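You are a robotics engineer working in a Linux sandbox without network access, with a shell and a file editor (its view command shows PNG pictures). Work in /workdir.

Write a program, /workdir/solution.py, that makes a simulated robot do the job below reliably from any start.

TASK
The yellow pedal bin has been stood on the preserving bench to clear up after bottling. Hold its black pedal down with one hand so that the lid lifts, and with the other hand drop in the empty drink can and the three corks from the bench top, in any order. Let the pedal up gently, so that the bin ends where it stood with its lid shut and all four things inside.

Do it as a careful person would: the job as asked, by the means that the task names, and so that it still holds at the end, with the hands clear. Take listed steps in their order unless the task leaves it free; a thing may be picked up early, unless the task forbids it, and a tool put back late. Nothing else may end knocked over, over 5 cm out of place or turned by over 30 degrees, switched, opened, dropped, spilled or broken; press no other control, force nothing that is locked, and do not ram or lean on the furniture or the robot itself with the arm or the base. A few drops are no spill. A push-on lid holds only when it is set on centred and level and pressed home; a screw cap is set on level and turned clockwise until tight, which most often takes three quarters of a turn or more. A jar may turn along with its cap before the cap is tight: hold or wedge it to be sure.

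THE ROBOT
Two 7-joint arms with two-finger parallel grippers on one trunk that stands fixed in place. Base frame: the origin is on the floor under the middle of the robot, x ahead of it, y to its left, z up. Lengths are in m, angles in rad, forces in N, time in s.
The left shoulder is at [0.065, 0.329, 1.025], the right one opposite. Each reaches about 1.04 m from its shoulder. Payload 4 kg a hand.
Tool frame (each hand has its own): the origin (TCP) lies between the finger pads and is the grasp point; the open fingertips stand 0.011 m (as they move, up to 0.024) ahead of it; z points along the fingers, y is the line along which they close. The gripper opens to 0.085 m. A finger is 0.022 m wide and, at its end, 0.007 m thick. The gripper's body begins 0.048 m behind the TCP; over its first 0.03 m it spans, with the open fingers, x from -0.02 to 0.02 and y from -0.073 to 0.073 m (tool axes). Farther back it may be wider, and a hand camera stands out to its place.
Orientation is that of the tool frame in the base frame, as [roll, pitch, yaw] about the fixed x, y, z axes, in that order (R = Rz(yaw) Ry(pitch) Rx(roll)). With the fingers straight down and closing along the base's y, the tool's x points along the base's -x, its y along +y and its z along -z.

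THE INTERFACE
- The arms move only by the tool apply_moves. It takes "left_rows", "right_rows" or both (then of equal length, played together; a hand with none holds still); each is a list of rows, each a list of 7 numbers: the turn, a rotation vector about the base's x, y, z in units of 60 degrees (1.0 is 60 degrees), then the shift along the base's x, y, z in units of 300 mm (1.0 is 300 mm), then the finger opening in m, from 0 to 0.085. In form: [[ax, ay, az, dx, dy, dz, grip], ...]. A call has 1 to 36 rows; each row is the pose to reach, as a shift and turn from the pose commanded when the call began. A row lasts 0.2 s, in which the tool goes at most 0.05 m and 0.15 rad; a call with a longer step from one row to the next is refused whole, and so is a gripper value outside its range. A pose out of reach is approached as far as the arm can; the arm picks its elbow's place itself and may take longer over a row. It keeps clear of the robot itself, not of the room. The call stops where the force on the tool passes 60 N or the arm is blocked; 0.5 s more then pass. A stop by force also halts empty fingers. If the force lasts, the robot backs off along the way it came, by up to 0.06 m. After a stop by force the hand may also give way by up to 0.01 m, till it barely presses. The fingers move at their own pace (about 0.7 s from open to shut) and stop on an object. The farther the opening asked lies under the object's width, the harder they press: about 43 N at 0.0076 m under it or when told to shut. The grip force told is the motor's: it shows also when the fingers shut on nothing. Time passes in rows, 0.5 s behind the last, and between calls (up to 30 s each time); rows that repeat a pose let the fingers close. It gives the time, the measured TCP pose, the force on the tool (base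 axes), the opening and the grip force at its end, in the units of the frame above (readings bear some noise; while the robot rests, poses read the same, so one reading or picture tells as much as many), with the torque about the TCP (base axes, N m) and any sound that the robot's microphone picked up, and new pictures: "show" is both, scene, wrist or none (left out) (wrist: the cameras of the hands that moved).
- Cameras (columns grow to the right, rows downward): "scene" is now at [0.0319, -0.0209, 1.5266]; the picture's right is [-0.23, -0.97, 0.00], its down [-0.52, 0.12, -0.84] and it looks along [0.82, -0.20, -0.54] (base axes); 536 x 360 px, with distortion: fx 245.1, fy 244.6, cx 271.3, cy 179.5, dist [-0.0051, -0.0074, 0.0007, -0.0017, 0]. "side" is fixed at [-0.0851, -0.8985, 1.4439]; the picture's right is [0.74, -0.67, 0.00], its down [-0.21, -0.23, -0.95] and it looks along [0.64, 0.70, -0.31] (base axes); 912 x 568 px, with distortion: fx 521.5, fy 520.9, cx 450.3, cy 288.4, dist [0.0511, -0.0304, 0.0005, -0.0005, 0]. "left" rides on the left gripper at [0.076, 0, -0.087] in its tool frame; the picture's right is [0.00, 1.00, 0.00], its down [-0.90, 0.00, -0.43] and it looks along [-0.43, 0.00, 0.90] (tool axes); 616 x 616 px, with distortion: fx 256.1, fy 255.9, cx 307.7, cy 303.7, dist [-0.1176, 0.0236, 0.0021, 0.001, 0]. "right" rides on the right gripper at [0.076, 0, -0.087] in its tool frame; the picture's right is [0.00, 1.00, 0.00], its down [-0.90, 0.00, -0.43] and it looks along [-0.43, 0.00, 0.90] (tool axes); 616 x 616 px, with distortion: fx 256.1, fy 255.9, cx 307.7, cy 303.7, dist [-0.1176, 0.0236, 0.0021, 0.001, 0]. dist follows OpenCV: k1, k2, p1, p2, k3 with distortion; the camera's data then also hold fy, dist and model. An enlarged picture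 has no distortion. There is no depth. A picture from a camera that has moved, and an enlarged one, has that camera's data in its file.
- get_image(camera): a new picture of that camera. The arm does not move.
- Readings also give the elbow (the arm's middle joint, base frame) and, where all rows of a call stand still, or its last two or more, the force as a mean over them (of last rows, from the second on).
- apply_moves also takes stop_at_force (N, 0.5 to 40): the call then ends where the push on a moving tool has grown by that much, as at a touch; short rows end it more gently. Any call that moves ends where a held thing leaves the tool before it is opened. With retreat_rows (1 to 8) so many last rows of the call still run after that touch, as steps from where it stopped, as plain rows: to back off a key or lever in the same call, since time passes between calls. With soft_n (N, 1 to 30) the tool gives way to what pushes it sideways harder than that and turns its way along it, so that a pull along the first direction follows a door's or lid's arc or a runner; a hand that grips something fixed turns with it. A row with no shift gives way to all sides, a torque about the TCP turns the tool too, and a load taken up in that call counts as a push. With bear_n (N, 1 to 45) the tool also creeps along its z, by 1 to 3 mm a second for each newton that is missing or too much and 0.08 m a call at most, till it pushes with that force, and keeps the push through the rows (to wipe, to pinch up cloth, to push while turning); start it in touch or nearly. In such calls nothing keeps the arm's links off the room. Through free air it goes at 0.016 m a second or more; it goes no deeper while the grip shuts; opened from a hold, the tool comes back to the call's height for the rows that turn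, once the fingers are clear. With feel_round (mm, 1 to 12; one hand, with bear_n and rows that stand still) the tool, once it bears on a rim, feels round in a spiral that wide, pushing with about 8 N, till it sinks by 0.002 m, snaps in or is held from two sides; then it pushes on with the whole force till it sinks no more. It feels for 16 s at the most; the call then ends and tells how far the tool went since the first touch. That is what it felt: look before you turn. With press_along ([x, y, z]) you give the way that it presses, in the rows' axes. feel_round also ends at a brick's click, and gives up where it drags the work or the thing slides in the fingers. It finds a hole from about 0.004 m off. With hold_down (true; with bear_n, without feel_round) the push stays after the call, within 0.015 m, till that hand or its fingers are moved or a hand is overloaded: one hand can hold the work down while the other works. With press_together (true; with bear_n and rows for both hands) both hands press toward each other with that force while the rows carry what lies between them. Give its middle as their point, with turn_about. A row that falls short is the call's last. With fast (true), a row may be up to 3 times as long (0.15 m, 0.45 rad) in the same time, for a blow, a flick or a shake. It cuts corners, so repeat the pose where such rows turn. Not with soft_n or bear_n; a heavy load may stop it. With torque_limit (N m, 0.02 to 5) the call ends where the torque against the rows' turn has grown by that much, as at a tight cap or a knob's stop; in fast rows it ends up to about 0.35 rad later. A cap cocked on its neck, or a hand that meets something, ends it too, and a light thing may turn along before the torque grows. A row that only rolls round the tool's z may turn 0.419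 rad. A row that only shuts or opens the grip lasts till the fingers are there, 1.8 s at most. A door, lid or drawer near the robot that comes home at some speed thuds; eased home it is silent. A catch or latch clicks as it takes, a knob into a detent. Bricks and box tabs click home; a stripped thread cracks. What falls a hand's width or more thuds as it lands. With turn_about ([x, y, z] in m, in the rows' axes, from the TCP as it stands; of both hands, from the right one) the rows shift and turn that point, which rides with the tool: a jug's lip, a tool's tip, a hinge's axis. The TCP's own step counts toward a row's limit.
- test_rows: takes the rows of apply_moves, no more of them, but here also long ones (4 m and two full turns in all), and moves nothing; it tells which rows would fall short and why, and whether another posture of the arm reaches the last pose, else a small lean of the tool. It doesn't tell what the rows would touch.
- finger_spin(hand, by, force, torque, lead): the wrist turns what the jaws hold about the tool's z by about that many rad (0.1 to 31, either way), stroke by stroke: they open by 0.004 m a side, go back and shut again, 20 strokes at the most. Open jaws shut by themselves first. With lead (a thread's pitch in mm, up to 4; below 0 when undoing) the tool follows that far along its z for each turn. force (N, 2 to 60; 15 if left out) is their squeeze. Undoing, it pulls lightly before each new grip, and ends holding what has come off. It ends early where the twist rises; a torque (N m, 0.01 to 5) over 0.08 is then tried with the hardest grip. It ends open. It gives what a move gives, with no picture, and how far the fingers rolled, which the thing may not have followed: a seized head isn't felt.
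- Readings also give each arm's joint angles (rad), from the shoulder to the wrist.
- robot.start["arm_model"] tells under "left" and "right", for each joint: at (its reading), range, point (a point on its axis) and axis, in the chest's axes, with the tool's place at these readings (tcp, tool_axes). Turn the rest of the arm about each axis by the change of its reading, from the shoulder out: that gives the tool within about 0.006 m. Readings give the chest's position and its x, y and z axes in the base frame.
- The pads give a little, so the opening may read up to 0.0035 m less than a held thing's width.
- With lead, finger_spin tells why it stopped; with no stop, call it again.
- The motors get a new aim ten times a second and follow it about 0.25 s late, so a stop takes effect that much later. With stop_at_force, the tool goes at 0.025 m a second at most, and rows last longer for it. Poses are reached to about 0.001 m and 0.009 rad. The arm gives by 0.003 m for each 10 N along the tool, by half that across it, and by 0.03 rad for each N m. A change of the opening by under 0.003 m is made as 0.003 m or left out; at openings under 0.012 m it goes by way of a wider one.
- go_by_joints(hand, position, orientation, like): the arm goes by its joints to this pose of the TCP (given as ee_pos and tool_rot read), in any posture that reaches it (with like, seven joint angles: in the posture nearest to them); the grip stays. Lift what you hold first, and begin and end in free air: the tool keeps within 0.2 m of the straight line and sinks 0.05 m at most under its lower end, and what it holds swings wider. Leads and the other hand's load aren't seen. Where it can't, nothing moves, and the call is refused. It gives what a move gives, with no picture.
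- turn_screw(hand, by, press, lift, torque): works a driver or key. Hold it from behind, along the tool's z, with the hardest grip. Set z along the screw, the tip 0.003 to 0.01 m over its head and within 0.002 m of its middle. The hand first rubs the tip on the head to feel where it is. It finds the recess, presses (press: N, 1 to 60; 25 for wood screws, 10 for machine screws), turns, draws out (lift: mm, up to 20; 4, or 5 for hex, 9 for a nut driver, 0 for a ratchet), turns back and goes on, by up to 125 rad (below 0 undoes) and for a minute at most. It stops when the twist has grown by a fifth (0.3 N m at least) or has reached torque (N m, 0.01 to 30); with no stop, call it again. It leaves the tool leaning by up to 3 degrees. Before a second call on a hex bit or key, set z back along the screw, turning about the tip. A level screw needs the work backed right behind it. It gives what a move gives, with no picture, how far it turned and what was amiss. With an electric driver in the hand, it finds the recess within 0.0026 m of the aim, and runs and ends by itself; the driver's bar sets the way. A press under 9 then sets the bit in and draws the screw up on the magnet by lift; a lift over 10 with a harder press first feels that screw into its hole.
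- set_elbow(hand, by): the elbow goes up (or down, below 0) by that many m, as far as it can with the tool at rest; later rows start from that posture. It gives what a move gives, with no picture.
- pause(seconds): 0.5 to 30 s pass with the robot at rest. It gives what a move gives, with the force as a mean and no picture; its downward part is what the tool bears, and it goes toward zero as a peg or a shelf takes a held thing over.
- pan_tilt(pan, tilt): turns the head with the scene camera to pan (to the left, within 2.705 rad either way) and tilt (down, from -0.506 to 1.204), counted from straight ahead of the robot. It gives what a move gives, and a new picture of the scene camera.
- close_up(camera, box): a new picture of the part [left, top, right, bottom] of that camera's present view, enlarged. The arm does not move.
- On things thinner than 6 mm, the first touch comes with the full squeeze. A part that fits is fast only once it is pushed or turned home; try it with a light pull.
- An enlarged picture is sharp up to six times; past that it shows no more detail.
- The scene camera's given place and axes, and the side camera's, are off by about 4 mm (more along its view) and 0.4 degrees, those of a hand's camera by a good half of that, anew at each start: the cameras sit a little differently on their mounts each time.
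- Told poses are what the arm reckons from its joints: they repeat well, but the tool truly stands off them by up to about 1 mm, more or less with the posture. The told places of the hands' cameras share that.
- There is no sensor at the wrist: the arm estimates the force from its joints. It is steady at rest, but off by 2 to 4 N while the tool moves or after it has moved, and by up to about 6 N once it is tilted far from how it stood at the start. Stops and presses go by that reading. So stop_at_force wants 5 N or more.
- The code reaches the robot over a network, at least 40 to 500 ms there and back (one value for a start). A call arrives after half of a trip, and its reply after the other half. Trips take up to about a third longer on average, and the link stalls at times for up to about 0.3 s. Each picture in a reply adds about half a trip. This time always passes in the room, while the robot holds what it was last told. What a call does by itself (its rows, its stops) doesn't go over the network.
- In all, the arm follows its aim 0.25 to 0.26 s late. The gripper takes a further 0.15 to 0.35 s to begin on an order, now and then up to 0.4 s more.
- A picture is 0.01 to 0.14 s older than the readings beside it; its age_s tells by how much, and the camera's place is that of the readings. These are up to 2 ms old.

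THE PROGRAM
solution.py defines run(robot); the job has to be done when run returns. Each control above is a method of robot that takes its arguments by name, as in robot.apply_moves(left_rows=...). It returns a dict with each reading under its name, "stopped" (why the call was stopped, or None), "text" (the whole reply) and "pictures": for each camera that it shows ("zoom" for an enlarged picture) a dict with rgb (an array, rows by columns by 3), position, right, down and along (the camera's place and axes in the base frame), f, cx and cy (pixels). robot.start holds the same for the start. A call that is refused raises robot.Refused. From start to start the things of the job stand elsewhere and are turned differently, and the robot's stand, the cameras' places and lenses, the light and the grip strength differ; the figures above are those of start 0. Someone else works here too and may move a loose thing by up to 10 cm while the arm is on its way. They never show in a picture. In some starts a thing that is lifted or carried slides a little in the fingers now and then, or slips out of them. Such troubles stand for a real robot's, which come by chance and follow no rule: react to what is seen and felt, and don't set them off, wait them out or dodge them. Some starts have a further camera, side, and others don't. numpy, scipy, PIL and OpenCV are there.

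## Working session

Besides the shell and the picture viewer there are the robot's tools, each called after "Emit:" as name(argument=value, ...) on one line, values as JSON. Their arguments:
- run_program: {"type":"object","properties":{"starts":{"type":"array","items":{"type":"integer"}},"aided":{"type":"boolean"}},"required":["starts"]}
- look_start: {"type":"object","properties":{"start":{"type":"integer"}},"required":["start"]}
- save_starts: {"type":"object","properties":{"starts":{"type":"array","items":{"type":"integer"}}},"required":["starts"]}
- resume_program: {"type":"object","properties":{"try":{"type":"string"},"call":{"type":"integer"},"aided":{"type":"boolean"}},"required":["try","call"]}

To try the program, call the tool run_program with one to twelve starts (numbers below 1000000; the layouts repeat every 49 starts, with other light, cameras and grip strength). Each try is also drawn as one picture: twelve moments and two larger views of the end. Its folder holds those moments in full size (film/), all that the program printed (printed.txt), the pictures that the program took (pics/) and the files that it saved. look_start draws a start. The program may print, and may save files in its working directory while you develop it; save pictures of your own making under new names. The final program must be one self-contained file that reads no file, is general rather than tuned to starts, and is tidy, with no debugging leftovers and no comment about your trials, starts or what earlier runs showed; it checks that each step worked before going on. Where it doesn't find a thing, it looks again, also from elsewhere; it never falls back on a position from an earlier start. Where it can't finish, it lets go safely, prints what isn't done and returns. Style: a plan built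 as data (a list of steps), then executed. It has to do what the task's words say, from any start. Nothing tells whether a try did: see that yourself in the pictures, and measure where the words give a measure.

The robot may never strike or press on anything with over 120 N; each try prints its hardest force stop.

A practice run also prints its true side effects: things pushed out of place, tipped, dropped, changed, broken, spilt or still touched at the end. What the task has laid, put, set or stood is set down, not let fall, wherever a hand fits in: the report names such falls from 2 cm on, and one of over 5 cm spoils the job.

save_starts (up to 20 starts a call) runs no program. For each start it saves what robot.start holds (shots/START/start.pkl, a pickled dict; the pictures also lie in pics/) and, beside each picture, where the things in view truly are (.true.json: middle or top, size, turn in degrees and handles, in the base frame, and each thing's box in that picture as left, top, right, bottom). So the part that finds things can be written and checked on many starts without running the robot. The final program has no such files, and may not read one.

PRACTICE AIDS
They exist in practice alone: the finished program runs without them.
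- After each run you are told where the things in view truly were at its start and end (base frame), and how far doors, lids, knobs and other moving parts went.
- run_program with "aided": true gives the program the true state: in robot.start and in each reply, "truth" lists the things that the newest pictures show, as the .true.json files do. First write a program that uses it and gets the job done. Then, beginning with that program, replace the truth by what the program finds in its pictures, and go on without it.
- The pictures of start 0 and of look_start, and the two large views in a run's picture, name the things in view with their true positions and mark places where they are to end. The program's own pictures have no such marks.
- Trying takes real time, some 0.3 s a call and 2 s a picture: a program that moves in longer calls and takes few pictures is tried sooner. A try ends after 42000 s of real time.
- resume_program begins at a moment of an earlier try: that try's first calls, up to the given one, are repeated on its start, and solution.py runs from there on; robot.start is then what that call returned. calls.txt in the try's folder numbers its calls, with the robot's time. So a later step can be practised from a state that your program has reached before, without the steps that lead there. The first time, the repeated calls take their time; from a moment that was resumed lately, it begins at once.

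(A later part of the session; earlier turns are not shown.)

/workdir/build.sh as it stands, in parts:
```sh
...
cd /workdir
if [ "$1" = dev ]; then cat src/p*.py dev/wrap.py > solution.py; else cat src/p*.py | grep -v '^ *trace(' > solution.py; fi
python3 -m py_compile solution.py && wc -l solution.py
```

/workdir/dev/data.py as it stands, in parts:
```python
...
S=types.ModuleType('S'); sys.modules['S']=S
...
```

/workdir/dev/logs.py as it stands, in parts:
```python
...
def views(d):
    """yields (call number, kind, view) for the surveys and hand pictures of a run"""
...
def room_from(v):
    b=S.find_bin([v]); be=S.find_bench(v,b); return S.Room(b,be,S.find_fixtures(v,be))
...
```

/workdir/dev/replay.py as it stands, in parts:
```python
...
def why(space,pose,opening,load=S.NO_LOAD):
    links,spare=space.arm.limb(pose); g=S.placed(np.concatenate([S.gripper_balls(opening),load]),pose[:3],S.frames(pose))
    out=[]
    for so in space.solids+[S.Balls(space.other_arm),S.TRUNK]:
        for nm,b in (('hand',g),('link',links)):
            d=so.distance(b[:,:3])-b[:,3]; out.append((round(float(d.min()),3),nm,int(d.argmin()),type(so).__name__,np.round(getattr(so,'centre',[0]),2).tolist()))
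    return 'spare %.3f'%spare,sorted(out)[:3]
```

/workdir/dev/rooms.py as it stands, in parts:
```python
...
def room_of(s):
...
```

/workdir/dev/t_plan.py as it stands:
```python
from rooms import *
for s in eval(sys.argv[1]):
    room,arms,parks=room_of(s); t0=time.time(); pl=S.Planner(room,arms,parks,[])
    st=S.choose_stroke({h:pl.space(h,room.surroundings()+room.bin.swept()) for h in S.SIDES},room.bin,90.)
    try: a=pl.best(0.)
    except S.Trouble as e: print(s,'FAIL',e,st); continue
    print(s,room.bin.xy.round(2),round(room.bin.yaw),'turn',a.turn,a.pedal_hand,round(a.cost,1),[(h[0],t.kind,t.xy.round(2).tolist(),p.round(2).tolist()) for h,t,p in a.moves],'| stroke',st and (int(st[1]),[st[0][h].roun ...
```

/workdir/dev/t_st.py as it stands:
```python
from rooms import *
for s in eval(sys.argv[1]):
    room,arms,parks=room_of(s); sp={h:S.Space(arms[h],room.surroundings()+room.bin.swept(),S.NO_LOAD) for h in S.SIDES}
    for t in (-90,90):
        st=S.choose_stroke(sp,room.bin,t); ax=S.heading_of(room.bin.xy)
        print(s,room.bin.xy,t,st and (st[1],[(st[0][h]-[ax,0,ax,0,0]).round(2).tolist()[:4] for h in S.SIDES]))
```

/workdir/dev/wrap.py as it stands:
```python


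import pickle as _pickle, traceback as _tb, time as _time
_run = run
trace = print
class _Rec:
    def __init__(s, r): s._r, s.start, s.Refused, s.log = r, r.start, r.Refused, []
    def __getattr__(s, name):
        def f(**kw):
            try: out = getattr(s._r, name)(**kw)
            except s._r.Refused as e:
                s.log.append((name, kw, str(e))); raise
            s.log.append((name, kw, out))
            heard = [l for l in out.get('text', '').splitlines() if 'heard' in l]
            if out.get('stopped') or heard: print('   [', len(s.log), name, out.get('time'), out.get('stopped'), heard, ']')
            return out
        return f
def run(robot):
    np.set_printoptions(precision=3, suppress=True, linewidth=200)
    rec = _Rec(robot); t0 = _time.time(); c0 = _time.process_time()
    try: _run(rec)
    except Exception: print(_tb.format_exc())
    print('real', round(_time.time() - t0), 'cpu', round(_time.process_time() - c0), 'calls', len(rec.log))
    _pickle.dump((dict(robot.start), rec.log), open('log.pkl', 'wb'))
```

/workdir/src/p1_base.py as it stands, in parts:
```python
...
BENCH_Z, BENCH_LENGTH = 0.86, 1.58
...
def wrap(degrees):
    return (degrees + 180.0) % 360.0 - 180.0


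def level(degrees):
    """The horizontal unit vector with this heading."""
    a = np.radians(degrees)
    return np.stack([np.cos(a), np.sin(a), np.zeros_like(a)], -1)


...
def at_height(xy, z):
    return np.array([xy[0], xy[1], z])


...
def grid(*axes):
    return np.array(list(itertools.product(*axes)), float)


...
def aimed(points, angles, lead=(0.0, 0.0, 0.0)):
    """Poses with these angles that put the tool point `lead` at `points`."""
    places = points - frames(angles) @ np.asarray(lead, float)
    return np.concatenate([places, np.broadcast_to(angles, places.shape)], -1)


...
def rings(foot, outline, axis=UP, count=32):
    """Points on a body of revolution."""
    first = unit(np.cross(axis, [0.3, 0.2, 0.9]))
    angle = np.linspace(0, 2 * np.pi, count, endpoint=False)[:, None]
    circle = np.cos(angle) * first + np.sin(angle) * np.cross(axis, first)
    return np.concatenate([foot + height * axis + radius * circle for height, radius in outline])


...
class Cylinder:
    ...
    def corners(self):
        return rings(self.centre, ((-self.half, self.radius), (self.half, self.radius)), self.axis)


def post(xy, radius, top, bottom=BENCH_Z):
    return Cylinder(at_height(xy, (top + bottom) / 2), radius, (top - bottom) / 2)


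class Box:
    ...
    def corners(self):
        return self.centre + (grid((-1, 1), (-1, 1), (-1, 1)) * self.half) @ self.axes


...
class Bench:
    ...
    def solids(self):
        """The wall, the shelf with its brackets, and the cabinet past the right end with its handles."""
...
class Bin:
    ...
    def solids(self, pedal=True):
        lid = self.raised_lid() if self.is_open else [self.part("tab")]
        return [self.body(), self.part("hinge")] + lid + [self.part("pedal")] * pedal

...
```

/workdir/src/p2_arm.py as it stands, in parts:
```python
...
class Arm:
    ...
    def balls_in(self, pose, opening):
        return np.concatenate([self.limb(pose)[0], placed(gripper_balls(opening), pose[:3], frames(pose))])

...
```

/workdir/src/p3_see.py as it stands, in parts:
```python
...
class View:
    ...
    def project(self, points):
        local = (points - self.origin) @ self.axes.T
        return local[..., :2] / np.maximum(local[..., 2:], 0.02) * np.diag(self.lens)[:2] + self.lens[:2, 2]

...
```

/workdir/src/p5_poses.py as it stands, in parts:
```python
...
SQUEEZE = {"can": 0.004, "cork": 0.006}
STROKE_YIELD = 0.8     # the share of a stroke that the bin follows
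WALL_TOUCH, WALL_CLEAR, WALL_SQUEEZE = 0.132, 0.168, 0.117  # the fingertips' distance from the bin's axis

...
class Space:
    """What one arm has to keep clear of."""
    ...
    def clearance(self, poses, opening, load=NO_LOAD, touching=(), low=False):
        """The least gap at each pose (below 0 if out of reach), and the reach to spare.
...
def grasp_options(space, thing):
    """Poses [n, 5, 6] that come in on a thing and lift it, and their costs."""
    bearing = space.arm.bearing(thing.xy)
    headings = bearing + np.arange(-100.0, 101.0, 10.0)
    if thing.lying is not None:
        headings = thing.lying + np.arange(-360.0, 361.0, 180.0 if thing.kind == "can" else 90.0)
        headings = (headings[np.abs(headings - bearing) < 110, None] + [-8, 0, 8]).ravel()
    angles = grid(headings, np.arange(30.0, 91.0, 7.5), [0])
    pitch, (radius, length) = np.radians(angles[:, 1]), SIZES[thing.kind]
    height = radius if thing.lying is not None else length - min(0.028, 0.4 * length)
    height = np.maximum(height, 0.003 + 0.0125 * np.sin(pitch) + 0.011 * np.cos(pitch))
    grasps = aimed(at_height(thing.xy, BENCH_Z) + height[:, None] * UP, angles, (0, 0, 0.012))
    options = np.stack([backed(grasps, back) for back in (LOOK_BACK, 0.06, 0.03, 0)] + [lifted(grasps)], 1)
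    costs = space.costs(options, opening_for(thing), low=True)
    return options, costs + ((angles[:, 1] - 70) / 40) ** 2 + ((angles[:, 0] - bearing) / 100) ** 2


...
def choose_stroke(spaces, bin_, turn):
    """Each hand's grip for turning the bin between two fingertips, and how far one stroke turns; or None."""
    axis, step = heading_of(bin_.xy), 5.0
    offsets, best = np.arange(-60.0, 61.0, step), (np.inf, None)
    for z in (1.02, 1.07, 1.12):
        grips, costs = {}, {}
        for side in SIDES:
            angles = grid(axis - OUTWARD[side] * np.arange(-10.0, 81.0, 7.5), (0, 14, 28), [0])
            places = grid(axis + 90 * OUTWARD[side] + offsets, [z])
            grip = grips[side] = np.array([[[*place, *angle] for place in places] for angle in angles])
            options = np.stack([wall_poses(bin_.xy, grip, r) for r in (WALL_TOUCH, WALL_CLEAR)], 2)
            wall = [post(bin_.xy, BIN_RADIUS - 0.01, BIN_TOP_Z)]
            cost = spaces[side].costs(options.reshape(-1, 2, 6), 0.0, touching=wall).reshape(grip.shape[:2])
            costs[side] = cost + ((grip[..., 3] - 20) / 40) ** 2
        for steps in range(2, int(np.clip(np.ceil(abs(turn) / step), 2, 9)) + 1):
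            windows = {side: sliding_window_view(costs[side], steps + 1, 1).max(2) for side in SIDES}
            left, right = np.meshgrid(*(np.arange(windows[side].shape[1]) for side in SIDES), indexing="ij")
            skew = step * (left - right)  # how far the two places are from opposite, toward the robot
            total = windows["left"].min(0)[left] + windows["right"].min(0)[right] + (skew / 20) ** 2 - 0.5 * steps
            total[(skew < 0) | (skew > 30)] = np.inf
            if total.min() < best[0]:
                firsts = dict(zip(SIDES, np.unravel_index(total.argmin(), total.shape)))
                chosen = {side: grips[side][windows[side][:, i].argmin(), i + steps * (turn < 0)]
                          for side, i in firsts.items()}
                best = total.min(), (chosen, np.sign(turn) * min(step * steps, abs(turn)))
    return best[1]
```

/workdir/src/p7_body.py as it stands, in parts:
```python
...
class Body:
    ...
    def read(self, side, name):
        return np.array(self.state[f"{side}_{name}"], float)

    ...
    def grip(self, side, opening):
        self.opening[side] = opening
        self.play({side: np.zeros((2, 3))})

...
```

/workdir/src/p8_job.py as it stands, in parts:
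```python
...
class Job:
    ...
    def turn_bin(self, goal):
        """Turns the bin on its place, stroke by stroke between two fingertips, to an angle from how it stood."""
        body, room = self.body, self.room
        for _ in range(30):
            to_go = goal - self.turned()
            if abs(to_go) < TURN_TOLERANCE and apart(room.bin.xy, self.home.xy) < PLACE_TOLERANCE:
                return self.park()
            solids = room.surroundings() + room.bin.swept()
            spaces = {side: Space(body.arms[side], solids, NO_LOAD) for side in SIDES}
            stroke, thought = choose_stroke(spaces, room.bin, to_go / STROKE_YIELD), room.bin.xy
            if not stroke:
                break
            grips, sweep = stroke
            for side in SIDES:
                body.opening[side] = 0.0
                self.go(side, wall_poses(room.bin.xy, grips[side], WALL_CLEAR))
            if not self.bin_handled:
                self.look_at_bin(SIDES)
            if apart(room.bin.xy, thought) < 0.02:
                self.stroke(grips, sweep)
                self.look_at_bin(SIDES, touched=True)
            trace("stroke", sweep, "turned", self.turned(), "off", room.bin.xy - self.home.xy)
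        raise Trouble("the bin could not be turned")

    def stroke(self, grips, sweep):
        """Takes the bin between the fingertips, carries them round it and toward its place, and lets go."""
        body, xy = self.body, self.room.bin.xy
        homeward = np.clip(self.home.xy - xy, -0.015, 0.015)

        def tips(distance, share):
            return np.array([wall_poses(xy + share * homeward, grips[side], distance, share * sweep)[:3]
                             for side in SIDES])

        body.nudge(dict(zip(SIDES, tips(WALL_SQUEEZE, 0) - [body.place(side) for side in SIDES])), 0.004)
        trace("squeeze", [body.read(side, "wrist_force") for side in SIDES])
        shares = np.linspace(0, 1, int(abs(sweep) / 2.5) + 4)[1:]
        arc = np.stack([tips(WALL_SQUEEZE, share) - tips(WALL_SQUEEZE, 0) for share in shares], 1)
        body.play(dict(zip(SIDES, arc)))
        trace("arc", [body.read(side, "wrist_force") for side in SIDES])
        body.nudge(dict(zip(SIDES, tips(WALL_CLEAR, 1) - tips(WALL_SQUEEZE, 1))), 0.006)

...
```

View /workdir/view/a.png

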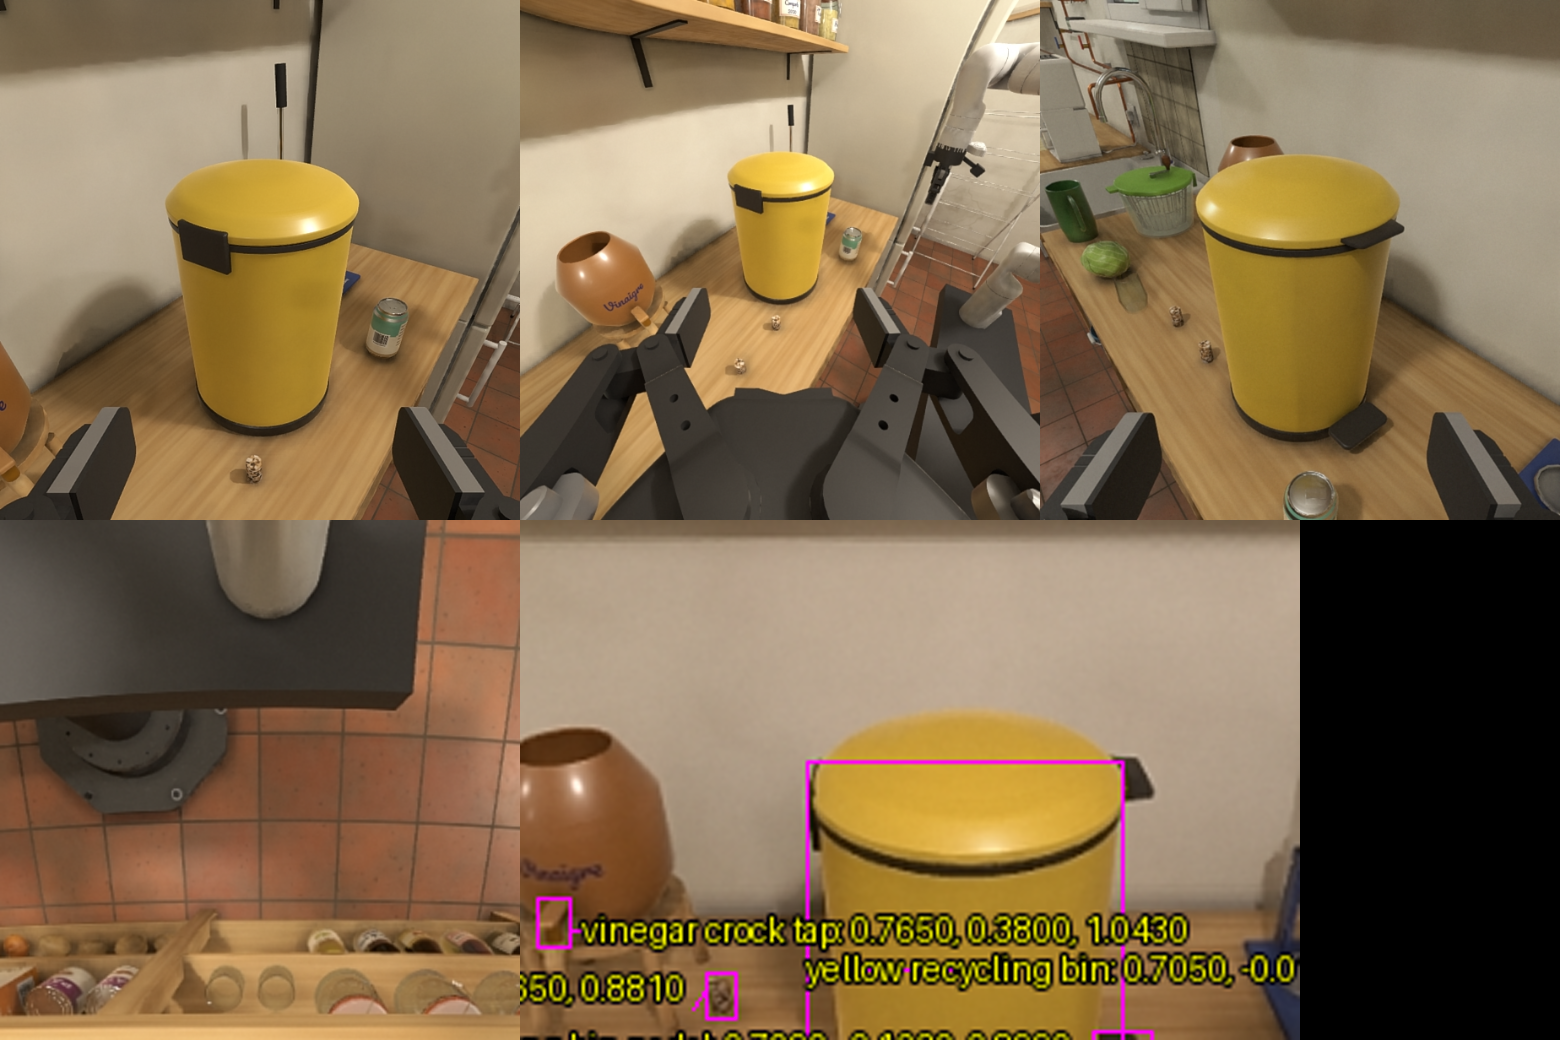

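```bash
cd /workdir; python3 - <<'EOF'
p='src/p5_poses.py'; s=open(p).read()
s=s.replace("angles = grid(headings, np.arange(30.0, 91.0, 7.5), [0])","angles = grid(headings, np.arange(30.0, 121.0, 7.5), [0])")
s=s.replace("0.0125 * np.sin(pitch) + 0.011 * np.cos(pitch))","0.0125 * np.sin(pitch) + 0.011 * np.abs(np.cos(pitch)))")
s=s.replace("0.132, 0.168, 0.117","0.132, 0.168, 0.108").replace("STROKE_YIELD = 0.8 ","STROKE_YIELD = 0.9 ")
s=s.replace("for z in (1.02, 1.07, 1.12):","for z in (0.96, 1.0, 1.04, 1.08, 1.12):")
s=s.replace("(0, 14, 28), [0])","(14, 26, 38), [0])")
s=s.replace("costs[side] = cost + ((grip[..., 3] - 20) / 40) ** 2","costs[side] = cost + ((grip[..., 3] - 20) / 40) ** 2 + 8 * (z - BENCH_Z)")
open(p,'w').write(s)
p='src/p8_job.py'; s=open(p).read()
s=s.replace("homeward = np.clip(self.home.xy - xy, -0.015, 0.015)","homeward = np.clip(1.3 * (self.home.xy - xy), -0.03, 0.03)")
s=s.replace('''trace("stroke", sweep,''','''trace("stroke", sweep, grips,''')
open(p,'w').write(s)
p='dev/wrap.py'; s=open(p).read()
s=s.replace("trace = print\n","def trace(*a):\n    with open('trace.txt', 'a') as f: print(*a, file=f)\n")
s=s.replace("if out.get('stopped') or heard: print(","if out.get('stopped') or heard: trace(")
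open(p,'w').write(s)
EOF
cd dev; python3 t_st.py "[9,1,6,27,34,35,36,43,45,3,4,33,42,47]" | grep -v ' -90 '; (OMP_NUM_THREADS=1 python3 t_plan.py "range(0,49,2)" > /tmp/pa.txt 2>&1 &) ; OMP_NUM_THREADS=1 timeout 570 python3 t_plan.py "range(1,49,2)" > /tmp/pb.txt 2>&1; sort -n /tmp/pa.txt /tmp/pb.txt | cut -c1-260
```

```text
9 [0.859 0.041] 90 (np.float64(45.0), [[80.0, 0.96, -50.0, 38.0], [-115.0, 0.96, 50.0, 26.0]])
1 [0.536 0.41 ] 90 (np.float64(45.0), [[60.0, 1.0, -65.0, 26.0], [-125.0, 1.0, 50.0, 26.0]])
6 [0.728 0.175] 90 (np.float64(45.0), [[70.0, 0.96, -72.5, 26.0], [-120.0, 0.96, 65.0, 26.0]])
27 [0.878 0.001] 90 (np.float64(45.0), [[80.0, 0.96, -42.5, 38.0], [-115.0, 0.96, 50.0, 26.0]])
34 [ 0.842 -0.105] 90 (np.float64(45.0), [[70.0, 0.96, -50.0, 26.0], [-130.0, 0.96, 42.5, 38.0]])
35 [ 0.9   -0.074] 90 (np.float64(35.0), [[80.0, 0.96, -35.0, 26.0], [-110.0, 0.96, 42.5, 26.0]])
36 [ 0.945 -0.188] 90 (np.float64(10.0), [[90.0, 0.96, -35.0, 14.0], [-105.0, 0.96, 35.0, 38.0]])
43 [ 0.937 -0.138] 90 (np.float64(10.0), [[80.0, 0.96, -35.0, 14.0], [-110.0, 0.96, 42.5, 26.0]])
45 [ 0.705 -0.009] 90 (np.float64(45.0), [[80.0, 0.96, -72.5, 26.0], [-105.0, 0.96, 80.0, 26.0]])
3 [0.867 0.107] 90 (np.float64(45.0), [[65.0, 1.0, -57.5, 26.0], [-135.0, 1.0, 35.0, 38.0]])
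4 [0.86  0.155] 90 (np.float64(15.0), [[105.0, 0.96, -27.5, 38.0], [-95.0, 0.96, 42.5, 26.0]])
33 [ 0.922 -0.196] 90 (np.float64(10.0), [[85.0, 0.96, -35.0, 14.0], [-105.0, 0.96, 50.0, 26.0]])
42 [ 0.916 -0.078] 90 (np.float64(40.0), [[80.0, 0.96, -35.0, 26.0], [-120.0, 0.96, 42.5, 26.0]])
47 [ 0.887 -0.098] 90 (np.float64(30.0), [[75.0, 0.96, -42.5, 26.0], [-125.0, 0.96, 27.5, 38.0]])
0 [0.81 0.07] 131 turn 0.0 left 1.4 [] | stroke  1
1 [0.54 0.41] 61 turn 135.0 right 9.4 [] | stroke (45, [[97.41, 1.0, -27.59, 26.0], [-87.59, 1.0, 87.41, 26.0]]) 14
2 [ 0.82 -0.11] -165 turn 0.0 right 3.8 [('r', 'can', [0.5, -0.31], [0.52, -0.03])] | stroke  8
3 [0.87 0.11] 62 turn 30.0 left 5.7 [] | stroke (45, [[72.04, 1.0, -50.46, 26.0], [-127.96, 1.0, 42.04, 38.0]]) 2
4 [0.86 0.16] -10 turn -60.0 right 6.5 [] | stroke (15, [[115.22, 0.96, -17.28, 38.0], [-84.78, 0.96, 52.72, 26.0]]) 3
5 [ 0.81 -0.15] -101 turn 0.0 right 1.7 [] | stroke  1
6 [0.73 0.18] -4 turn -60.0 right 9.1 [('r', 'can', [0.61, -0.2], [0.57, -0.06])] | stroke (45, [[83.52, 0.96, -58.98, 26.0], [-106.48, 0.96, 78.52, 26.0]]) 9
7 [0.9  0.05] -70 turn 0.0 right 5.1 [('r', 'can', [0.55, -0.56], [0.64, -0.15])] | stroke  2
8 [0.89 0.  ] 115 turn 0.0 left 2.2 [] | stroke  1
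9 [0.86 0.04] 25 turn 75.0 left 8.6 [('l', 'cork', [0.6, 0.4], [0.52, 0.12])] | stroke (45, [[82.73, 0.96, -47.27, 38.0], [-112.27, 0.96, 52.73, 26.0]]) 6
10 [ 0.82 -0.09] -158 turn 0.0 right 5.9 [('r', 'can', [0.65, -0.32], [0.57, 0.07])] | stroke  7
11 [0.91 0.08] -139 turn 0.0 right 3.6 [('r', 'can', [0.59, -0.23], [0.52, -0.08])] | stroke  6
12 [0.83 0.08] -166 turn 0.0 right 3.6 [('l', 'can', [0.56, -0.06], [0.52, 0.08])] | stroke  5
13 [ 0.85 -0.13] -84 turn 0.0 right 4.6 [('r', 'can', [0.59, -0.43], [0.57, -0.29])] | stroke  2
14 [0.88 0.05] -64 turn 0.0 right 3.8 [] | stroke  1
15 [0.69 0.08] 160 turn 0.0 left 7.6 [('l', 'cork', [0.55, 0.33], [0.68, -0.2]), ('l', 'cork', [0.63, 0.33], [0.52, -0.12])] | stroke  9
16 [ 0.91 -0.11] 94 turn 0.0 left 3.7 [('l', 'cork', [0.75, 0.21], [0.64, 0.05])] | stroke  2
17 [ 0.7  -0.09] 77 turn 0.0 left 7.1 [('l', 'cork', [0.74, 0.25], [0.52, -0.33])] | stroke  7
18 [ 0.82 -0.01] 66 turn 0.0 left 6.6 [('l', 'cork', [0.65, 0.35], [0.6, 0.19])] | stroke  5
19 [ 0.7  -0.01] -88 turn 0.0 right 22.7 [] | stroke  81
20 [ 0.87 -0.06] 98 turn 0.0 left 4.3 [('l', 'cork', [0.66, 0.26], [0.57, 0.02])] | stroke  2
21 [ 0.88 -0.03] -167 turn 0.0 right 7.2 [('l', 'cork', [0.66, -0.13], [0.57, -0.03]), ('r', 'can', [0.54, -0.4], [0.57, 0.33])] | stroke  9
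22 [0.8  0.51] -135 turn 0.0 right 5.5 [('l', 'can', [0.58, 0.22], [0.49, 0.49])] | stroke  2
23 [ 0.92 -0.13] 161 turn 0.0 left 4.7 [('l', 'cork', [0.63, 0.08], [0.6, -0.09])] | stroke  4
24 [ 0.82 -0.11] 96 turn 0.0 left 2.2 [] | stroke  1
25 [0.87 0.02] -151 turn 0.0 right 1.6 [] | stroke  4
26 [ 0.85 -0.03] -98 turn 0.0 right 4.1 [('r', 'can', [0.53, -0.37], [0.52, -0.23])] | stroke  5
27 [0.88 0.  ] 51 turn 60.0 left 7.6 [] | stroke (45, [[80.07, 0.96, -42.43, 38.0], [-114.93, 0.96, 50.07, 26.0]]) 4
28 [0.82 0.02] 97 turn 0.0 left 5.5 [('l', 'cork', [0.54, 0.38], [0.57, 0.19])] | stroke  3
29 [ 0.93 -0.06] 125 turn 0.0 right 5.5 [('l', 'can', [0.65, -0.2], [0.73, 0.26])] | stroke  4
30 [ 0.92 -0.17] -131 turn 0.0 right 4.4 [('r', 'can', [0.6, -0.47], [0.57, -0.29])] | stroke  5
31 [ 0.92 -0.05] 141 turn 0.0 right 4.8 [('l', 'can', [0.55, -0.24], [0.68, 0.23])] | stroke  4
32 [ 0.84 -0.13] -124 turn 0.0 right 4.5 [('r', 'can', [0.65, -0.55], [0.57, -0.25])] | stroke  5
33 [ 0.92 -0.2 ] 30 turn 60.0 left 6.7 [] | stroke (10, [[73.0, 0.96, -47.0, 14.0], [-117.0, 0.96, 38.0, 26.0]]) 3
34 [ 0.84 -0.1 ] -62 turn -45.0 right 7.7 [('r', 'can', [0.55, -0.54], [0.52, -0.26])] | stroke (45, [[62.89, 0.96, -57.11, 26.0], [-137.11, 0.96, 35.39, 38.0]]) 6
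35 [ 0.9  -0.07] 111 turn 120.0 right 7.0 [] | stroke (35, [[75.3, 0.96, -39.7, 26.0], [-114.7, 0.96, 37.8, 26.0]]) 7
36 [ 0.94 -0.19] -89 turn -45.0 right 6.7 [] | stroke (10, [[78.75, 0.96, -46.25, 14.0], [-116.25, 0.96, 23.75, 38.0]]) 8
37 [ 0.73 -0.1 ] 69 turn 0.0 left 4.5 [('l', 'cork', [0.49, 0.47], [0.52, 0.14])] | stroke  3
38 [0.88 0.01] 145 turn 0.0 left 1.3 [] | stroke  1
39 [ 0.9  -0.17] 138 turn 0.0 right 6.7 [('r', 'can', [0.53, -0.39], [0.52, 0.11])] | stroke  7
40 [ 0.92 -0.09] -101 turn 0.0 right 2.8 [] | stroke  1
41 [0.89 0.05] 136 turn 0.0 left 1.7 [] | stroke  1
42 [ 0.92 -0.08] -56 turn -60.0 right 7.8 [] | stroke (40, [[75.13, 0.96, -39.87, 26.0], [-124.87, 0.96, 37.63, 26.0]]) 4
43 [ 0.94 -0.14] -69 turn -60.0 right 8.2 [] | stroke (10, [[71.62, 0.96, -43.38, 14.0], [-118.38, 0.96, 34.12, 26.0]]) 4
44 [0.85 0.04] -85 turn 0.0 right 2.8 [] | stroke  4
45 [ 0.7  -0.01] 2 turn -90.0 right 7.5 [] | stroke (45, [[79.27, 0.96, -73.23, 26.0], [-105.73, 0.96, 79.27, 26.0]]) 5
46 [0.95 0.04] 168 turn 0.0 left 4.7 [('l', 'cork', [0.66, 0.28], [0.65, 0.0])] | stroke  5
47 [ 0.89 -0.1 ] -46 turn -60.0 right 5.7 [] | stroke (30, [[68.7, 0.96, -48.8, 26.0], [-131.3, 0.96, 21.2, 38.0]]) 2
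48 [ 0.85 -0.05] -99 turn 0.0 right 3.9 [('r', 'can', [0.58, -0.52], [0.56, -0.21])] | stroke  3
```

```bash
cd /workdir/dev; cat > t_19.py <<'EOF'
from rooms import *
from replay import why
room,arms,parks=room_of(19); th=room.things[3]; print(th)
sp=S.Space(arms['left'],room.solids([th]),arms['right'].balls_in(parks['right'],.085))
for op in (0.048,0.038):
    o,c=S.grasp_options(sp,th)
    g,spare=sp.clearance(o,op,low=True); g=g.min(1)
    for i in np.argsort(-g)[:6]:
        k=sp.clearance(o[i],op,low=True)[0].argmin(); print(op,o[i,3,3:5].round(),g[i].round(3),k,why(sp,o[i,k],op))
A=S.grid(np.arange(-180,180,10.),np.arange(20,130,7.5),[-30,-15,0,15,30]); P=S.aimed(S.at_height(th.xy,.885)+0*A,A,(0,0,.012))
g=sp.clearance(P,.044,low=True)[0]
for i in np.argsort(-g)[:12]: print(A[i],g[i].round(3),why(sp,P[i],.044))
EOF
python3 t_19.py
```

```text
Thing(kind='cork', xy=array([0.853, 0.265]), lying=None)
0.048 [25. 68.] -0.016 3 ('spare 0.014', [(-0.016, 'hand', 4, 'Cylinder', [0.89, 0.38, 0.88]), (-0.013, 'hand', 26, 'Cylinder', [0.89, 0.38, 1.0]), (-0.005, 'hand', 16, 'Cylinder', [0.89, 0.38, 0.92])])
0.048 [15. 38.] -0.019 3 ('spare 0.022', [(-0.019, 'hand', 4, 'Cylinder', [0.89, 0.38, 0.88]), (-0.008, 'hand', 4, 'Cylinder', [0.89, 0.38, 0.92]), (0.004, 'hand', 4, 'Cylinder', [0.89, 0.38, 1.0])])
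0.048 [15. 68.] -0.019 3 ('spare 0.024', [(-0.019, 'hand', 4, 'Cylinder', [0.89, 0.38, 0.88]), (-0.014, 'hand', 16, 'Cylinder', [0.89, 0.38, 0.92]), (-0.008, 'hand', 26, 'Cylinder', [0.89, 0.38, 1.0])])
0.048 [15. 45.] -0.019 3 ('spare 0.057', [(-0.019, 'hand', 4, 'Cylinder', [0.89, 0.38, 0.88]), (-0.008, 'hand', 4, 'Cylinder', [0.89, 0.38, 0.92]), (0.004, 'hand', 4, 'Cylinder', [0.89, 0.38, 1.0])])
0.048 [15. 60.] -0.019 3 ('spare 0.062', [(-0.019, 'hand', 4, 'Cylinder', [0.89, 0.38, 0.88]), (-0.01, 'hand', 16, 'Cylinder', [0.89, 0.38, 0.92]), (-0.001, 'hand', 26, 'Cylinder', [0.89, 0.38, 1.0])])
0.048 [15. 52.] -0.019 3 ('spare 0.092', [(-0.019, 'hand', 4, 'Cylinder', [0.89, 0.38, 0.88]), (-0.008, 'hand', 4, 'Cylinder', [0.89, 0.38, 0.92]), (0.004, 'hand', 4, 'Cylinder', [0.89, 0.38, 1.0])])
0.038 [25. 68.] -0.013 3 ('spare 0.014', [(-0.013, 'hand', 4, 'Cylinder', [0.89, 0.38, 0.88]), (-0.013, 'hand', 26, 'Cylinder', [0.89, 0.38, 1.0]), (-0.004, 'hand', 16, 'Cylinder', [0.89, 0.38, 0.92])])
0.038 [15. 68.] -0.015 3 ('spare 0.024', [(-0.015, 'hand', 4, 'Cylinder', [0.89, 0.38, 0.88]), (-0.012, 'hand', 16, 'Cylinder', [0.89, 0.38, 0.92]), (-0.008, 'hand', 26, 'Cylinder', [0.89, 0.38, 1.0])])
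0.038 [15. 60.] -0.015 3 ('spare 0.062', [(-0.015, 'hand', 4, 'Cylinder', [0.89, 0.38, 0.88]), (-0.008, 'hand', 16, 'Cylinder', [0.89, 0.38, 0.92]), (-0.001, 'hand', 26, 'Cylinder', [0.89, 0.38, 1.0])])
0.038 [15. 38.] -0.015 3 ('spare 0.022', [(-0.015, 'hand', 4, 'Cylinder', [0.89, 0.38, 0.88]), (-0.004, 'hand', 4, 'Cylinder', [0.89, 0.38, 0.92]), (0.008, 'hand', 4, 'Cylinder', [0.89, 0.38, 1.0])])
0.038 [15. 52.] -0.015 3 ('spare 0.092', [(-0.015, 'hand', 4, 'Cylinder', [0.89, 0.38, 0.88]), (-0.004, 'hand', 4, 'Cylinder', [0.89, 0.38, 0.92]), (0.008, 'hand', 4, 'Cylinder', [0.89, 0.38, 1.0])])
0.038 [15. 45.] -0.016 3 ('spare 0.057', [(-0.016, 'hand', 4, 'Cylinder', [0.89, 0.38, 0.88]), (-0.005, 'hand', 4, 'Cylinder', [0.89, 0.38, 0.92]), (0.007, 'hand', 4, 'Cylinder', [0.89, 0.38, 1.0])])
[-160.  110.  -30.] -0.007 ('spare 0.007', [(-0.007, 'hand', 2, 'Cylinder', [0.89, 0.38, 0.88]), (0.004, 'hand', 2, 'Cylinder', [0.89, 0.38, 0.92]), (0.016, 'hand', 2, 'Cylinder', [0.89, 0.38, 1.0])])
[-160.   117.5  -30. ] -0.008 ('spare 0.008', [(-0.008, 'hand', 2, 'Cylinder', [0.89, 0.38, 0.88]), (0.003, 'hand', 2, 'Cylinder', [0.89, 0.38, 0.92]), (0.015, 'hand', 2, 'Cylinder', [0.89, 0.38, 1.0])])
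[ 20.  50. -30.] -0.009 ('spare 0.086', [(-0.009, 'hand', 4, 'Cylinder', [0.89, 0.38, 0.88]), (-0.009, 'hand', 26, 'Cylinder', [0.89, 0.38, 1.0]), (-0.005, 'hand', 26, 'Cylinder', [0.89, 0.38, 0.92])])
[ 20.   42.5 -30. ] -0.01 ('spare 0.053', [(-0.01, 'hand', 4, 'Cylinder', [0.89, 0.38, 0.88]), (0.001, 'hand', 26, 'Cylinder', [0.89, 0.38, 0.92]), (0.005, 'hand', 26, 'Cylinder', [0.89, 0.38, 1.0])])
[ 20.  35. -30.] -0.011 ('spare 0.019', [(-0.011, 'hand', 4, 'Cylinder', [0.89, 0.38, 0.88]), (0.0, 'hand', 4, 'Cylinder', [0.89, 0.38, 0.92]), (0.012, 'hand', 4, 'Cylinder', [0.89, 0.38, 1.0])])
[-170.  110.  -30.] -0.011 ('spare 0.010', [(-0.011, 'hand', 2, 'Cylinder', [0.89, 0.38, 0.88]), (0.0, 'hand', 2, 'Cylinder', [0.89, 0.38, 0.92]), (0.012, 'hand', 2, 'Cylinder', [0.89, 0.38, 1.0])])
[-170.   117.5  -30. ] -0.011 ('spare 0.006', [(-0.011, 'hand', 2, 'Cylinder', [0.89, 0.38, 0.88]), (-0.0, 'hand', 2, 'Cylinder', [0.89, 0.38, 0.92]), (0.012, 'hand', 2, 'Cylinder', [0.89, 0.38, 1.0])])
[-160.  110.  -15.] -0.012 ('spare 0.001', [(-0.012, 'hand', 2, 'Cylinder', [0.89, 0.38, 0.88]), (-0.001, 'hand', 2, 'Cylinder', [0.89, 0.38, 0.92]), (0.011, 'hand', 2, 'Cylinder', [0.89, 0.38, 1.0])])
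[ 10.   42.5 -30. ] -0.013 ('spare 0.039', [(-0.013, 'hand', 4, 'Cylinder', [0.89, 0.38, 0.88]), (-0.005, 'hand', 26, 'Cylinder', [0.89, 0.38, 0.92]), (-0.004, 'hand', 26, 'Cylinder', [0.89, 0.38, 1.0])])
[ 20.  50. -15.] -0.013 ('spare 0.086', [(-0.013, 'hand', 4, 'Cylinder', [0.89, 0.38, 0.88]), (-0.002, 'hand', 4, 'Cylinder', [0.89, 0.38, 0.92]), (-0.002, 'hand', 26, 'Cylinder', [0.89, 0.38, 1.0])])
[ 10.  35. -30.] -0.013 ('spare 0.002', [(-0.013, 'hand', 4, 'Cylinder', [0.89, 0.38, 0.88]), (-0.002, 'hand', 4, 'Cylinder', [0.89, 0.38, 0.92]), (0.009, 'hand', 26, 'Cylinder', [0.89, 0.38, 1.0])])
[-180.  110.  -30.] -0.014 ('spare 0.006', [(-0.014, 'hand', 2, 'Cylinder', [0.89, 0.38, 0.88]), (-0.007, 'hand', 9, 'Cylinder', [0.89, 0.38, 0.92]), (0.005, 'hand', 9, 'Cylinder', [0.89, 0.38, 1.0])])
```

```bash
cd /workdir/dev; cat > t_crock.py <<'EOF'
from logs import *
ims=[]
LEG=eval(sys.argv[1])
def over(v,c,hd=0):
    uv=v.project(S.post(c,.14,1.2).corners()); lo=uv.min(0); hi=uv.max(0); m=(lo+hi)/2; h=(hi-lo).max()/2; k=500/(2*h)
    M=np.array([[k,0,-k*(m[0]-h)],[0,k,-k*(m[1]-h)]]); o=cv2.warpAffine(v.rgb,M,(500,500),flags=cv2.INTER_CUBIC); raw=o.copy()
    P=lambda p:np.int32(np.round(v.project(p)@M[:,:2].T+M[:,2]))
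    for a in (45,135,225,315):
        cv2.polylines(o,[P(np.array([S.at_height(c,.86+hh)+r*S.level(a+hd) for r,hh in LEG[0]]))],False,(0,255,255),1)
    for r,hh in LEG[1]: cv2.polylines(o,[P(S.rings(S.at_height(c,.86),((hh,r),)))],True,(255,0,255),1)
    return np.vstack([raw,o])
for d,kind,n in [('015_start2','survey',0),('015_start2','left',83),('015_start9','left',238)]:
    vs=list(views(d)); v=[x for x in vs if x[1]=='survey'][0][2](); room=room_from(v); c=room.fixtures[0].centre[:2]; print(c)
    if n: v=[x for x in vs if x[0]==n][0][2]()
    ims.append(over(v,c))
cv2.imwrite('../view/a.png',np.hstack(ims)[...,::-1])
EOF
python3 t_crock.py "[[(.095,0),(.075,.12),(.085,.16)],[(.075,.11),(.083,.2)]]"
```

```text
[0.892 0.384]
[0.892 0.384]
[0.887 0.432]
```

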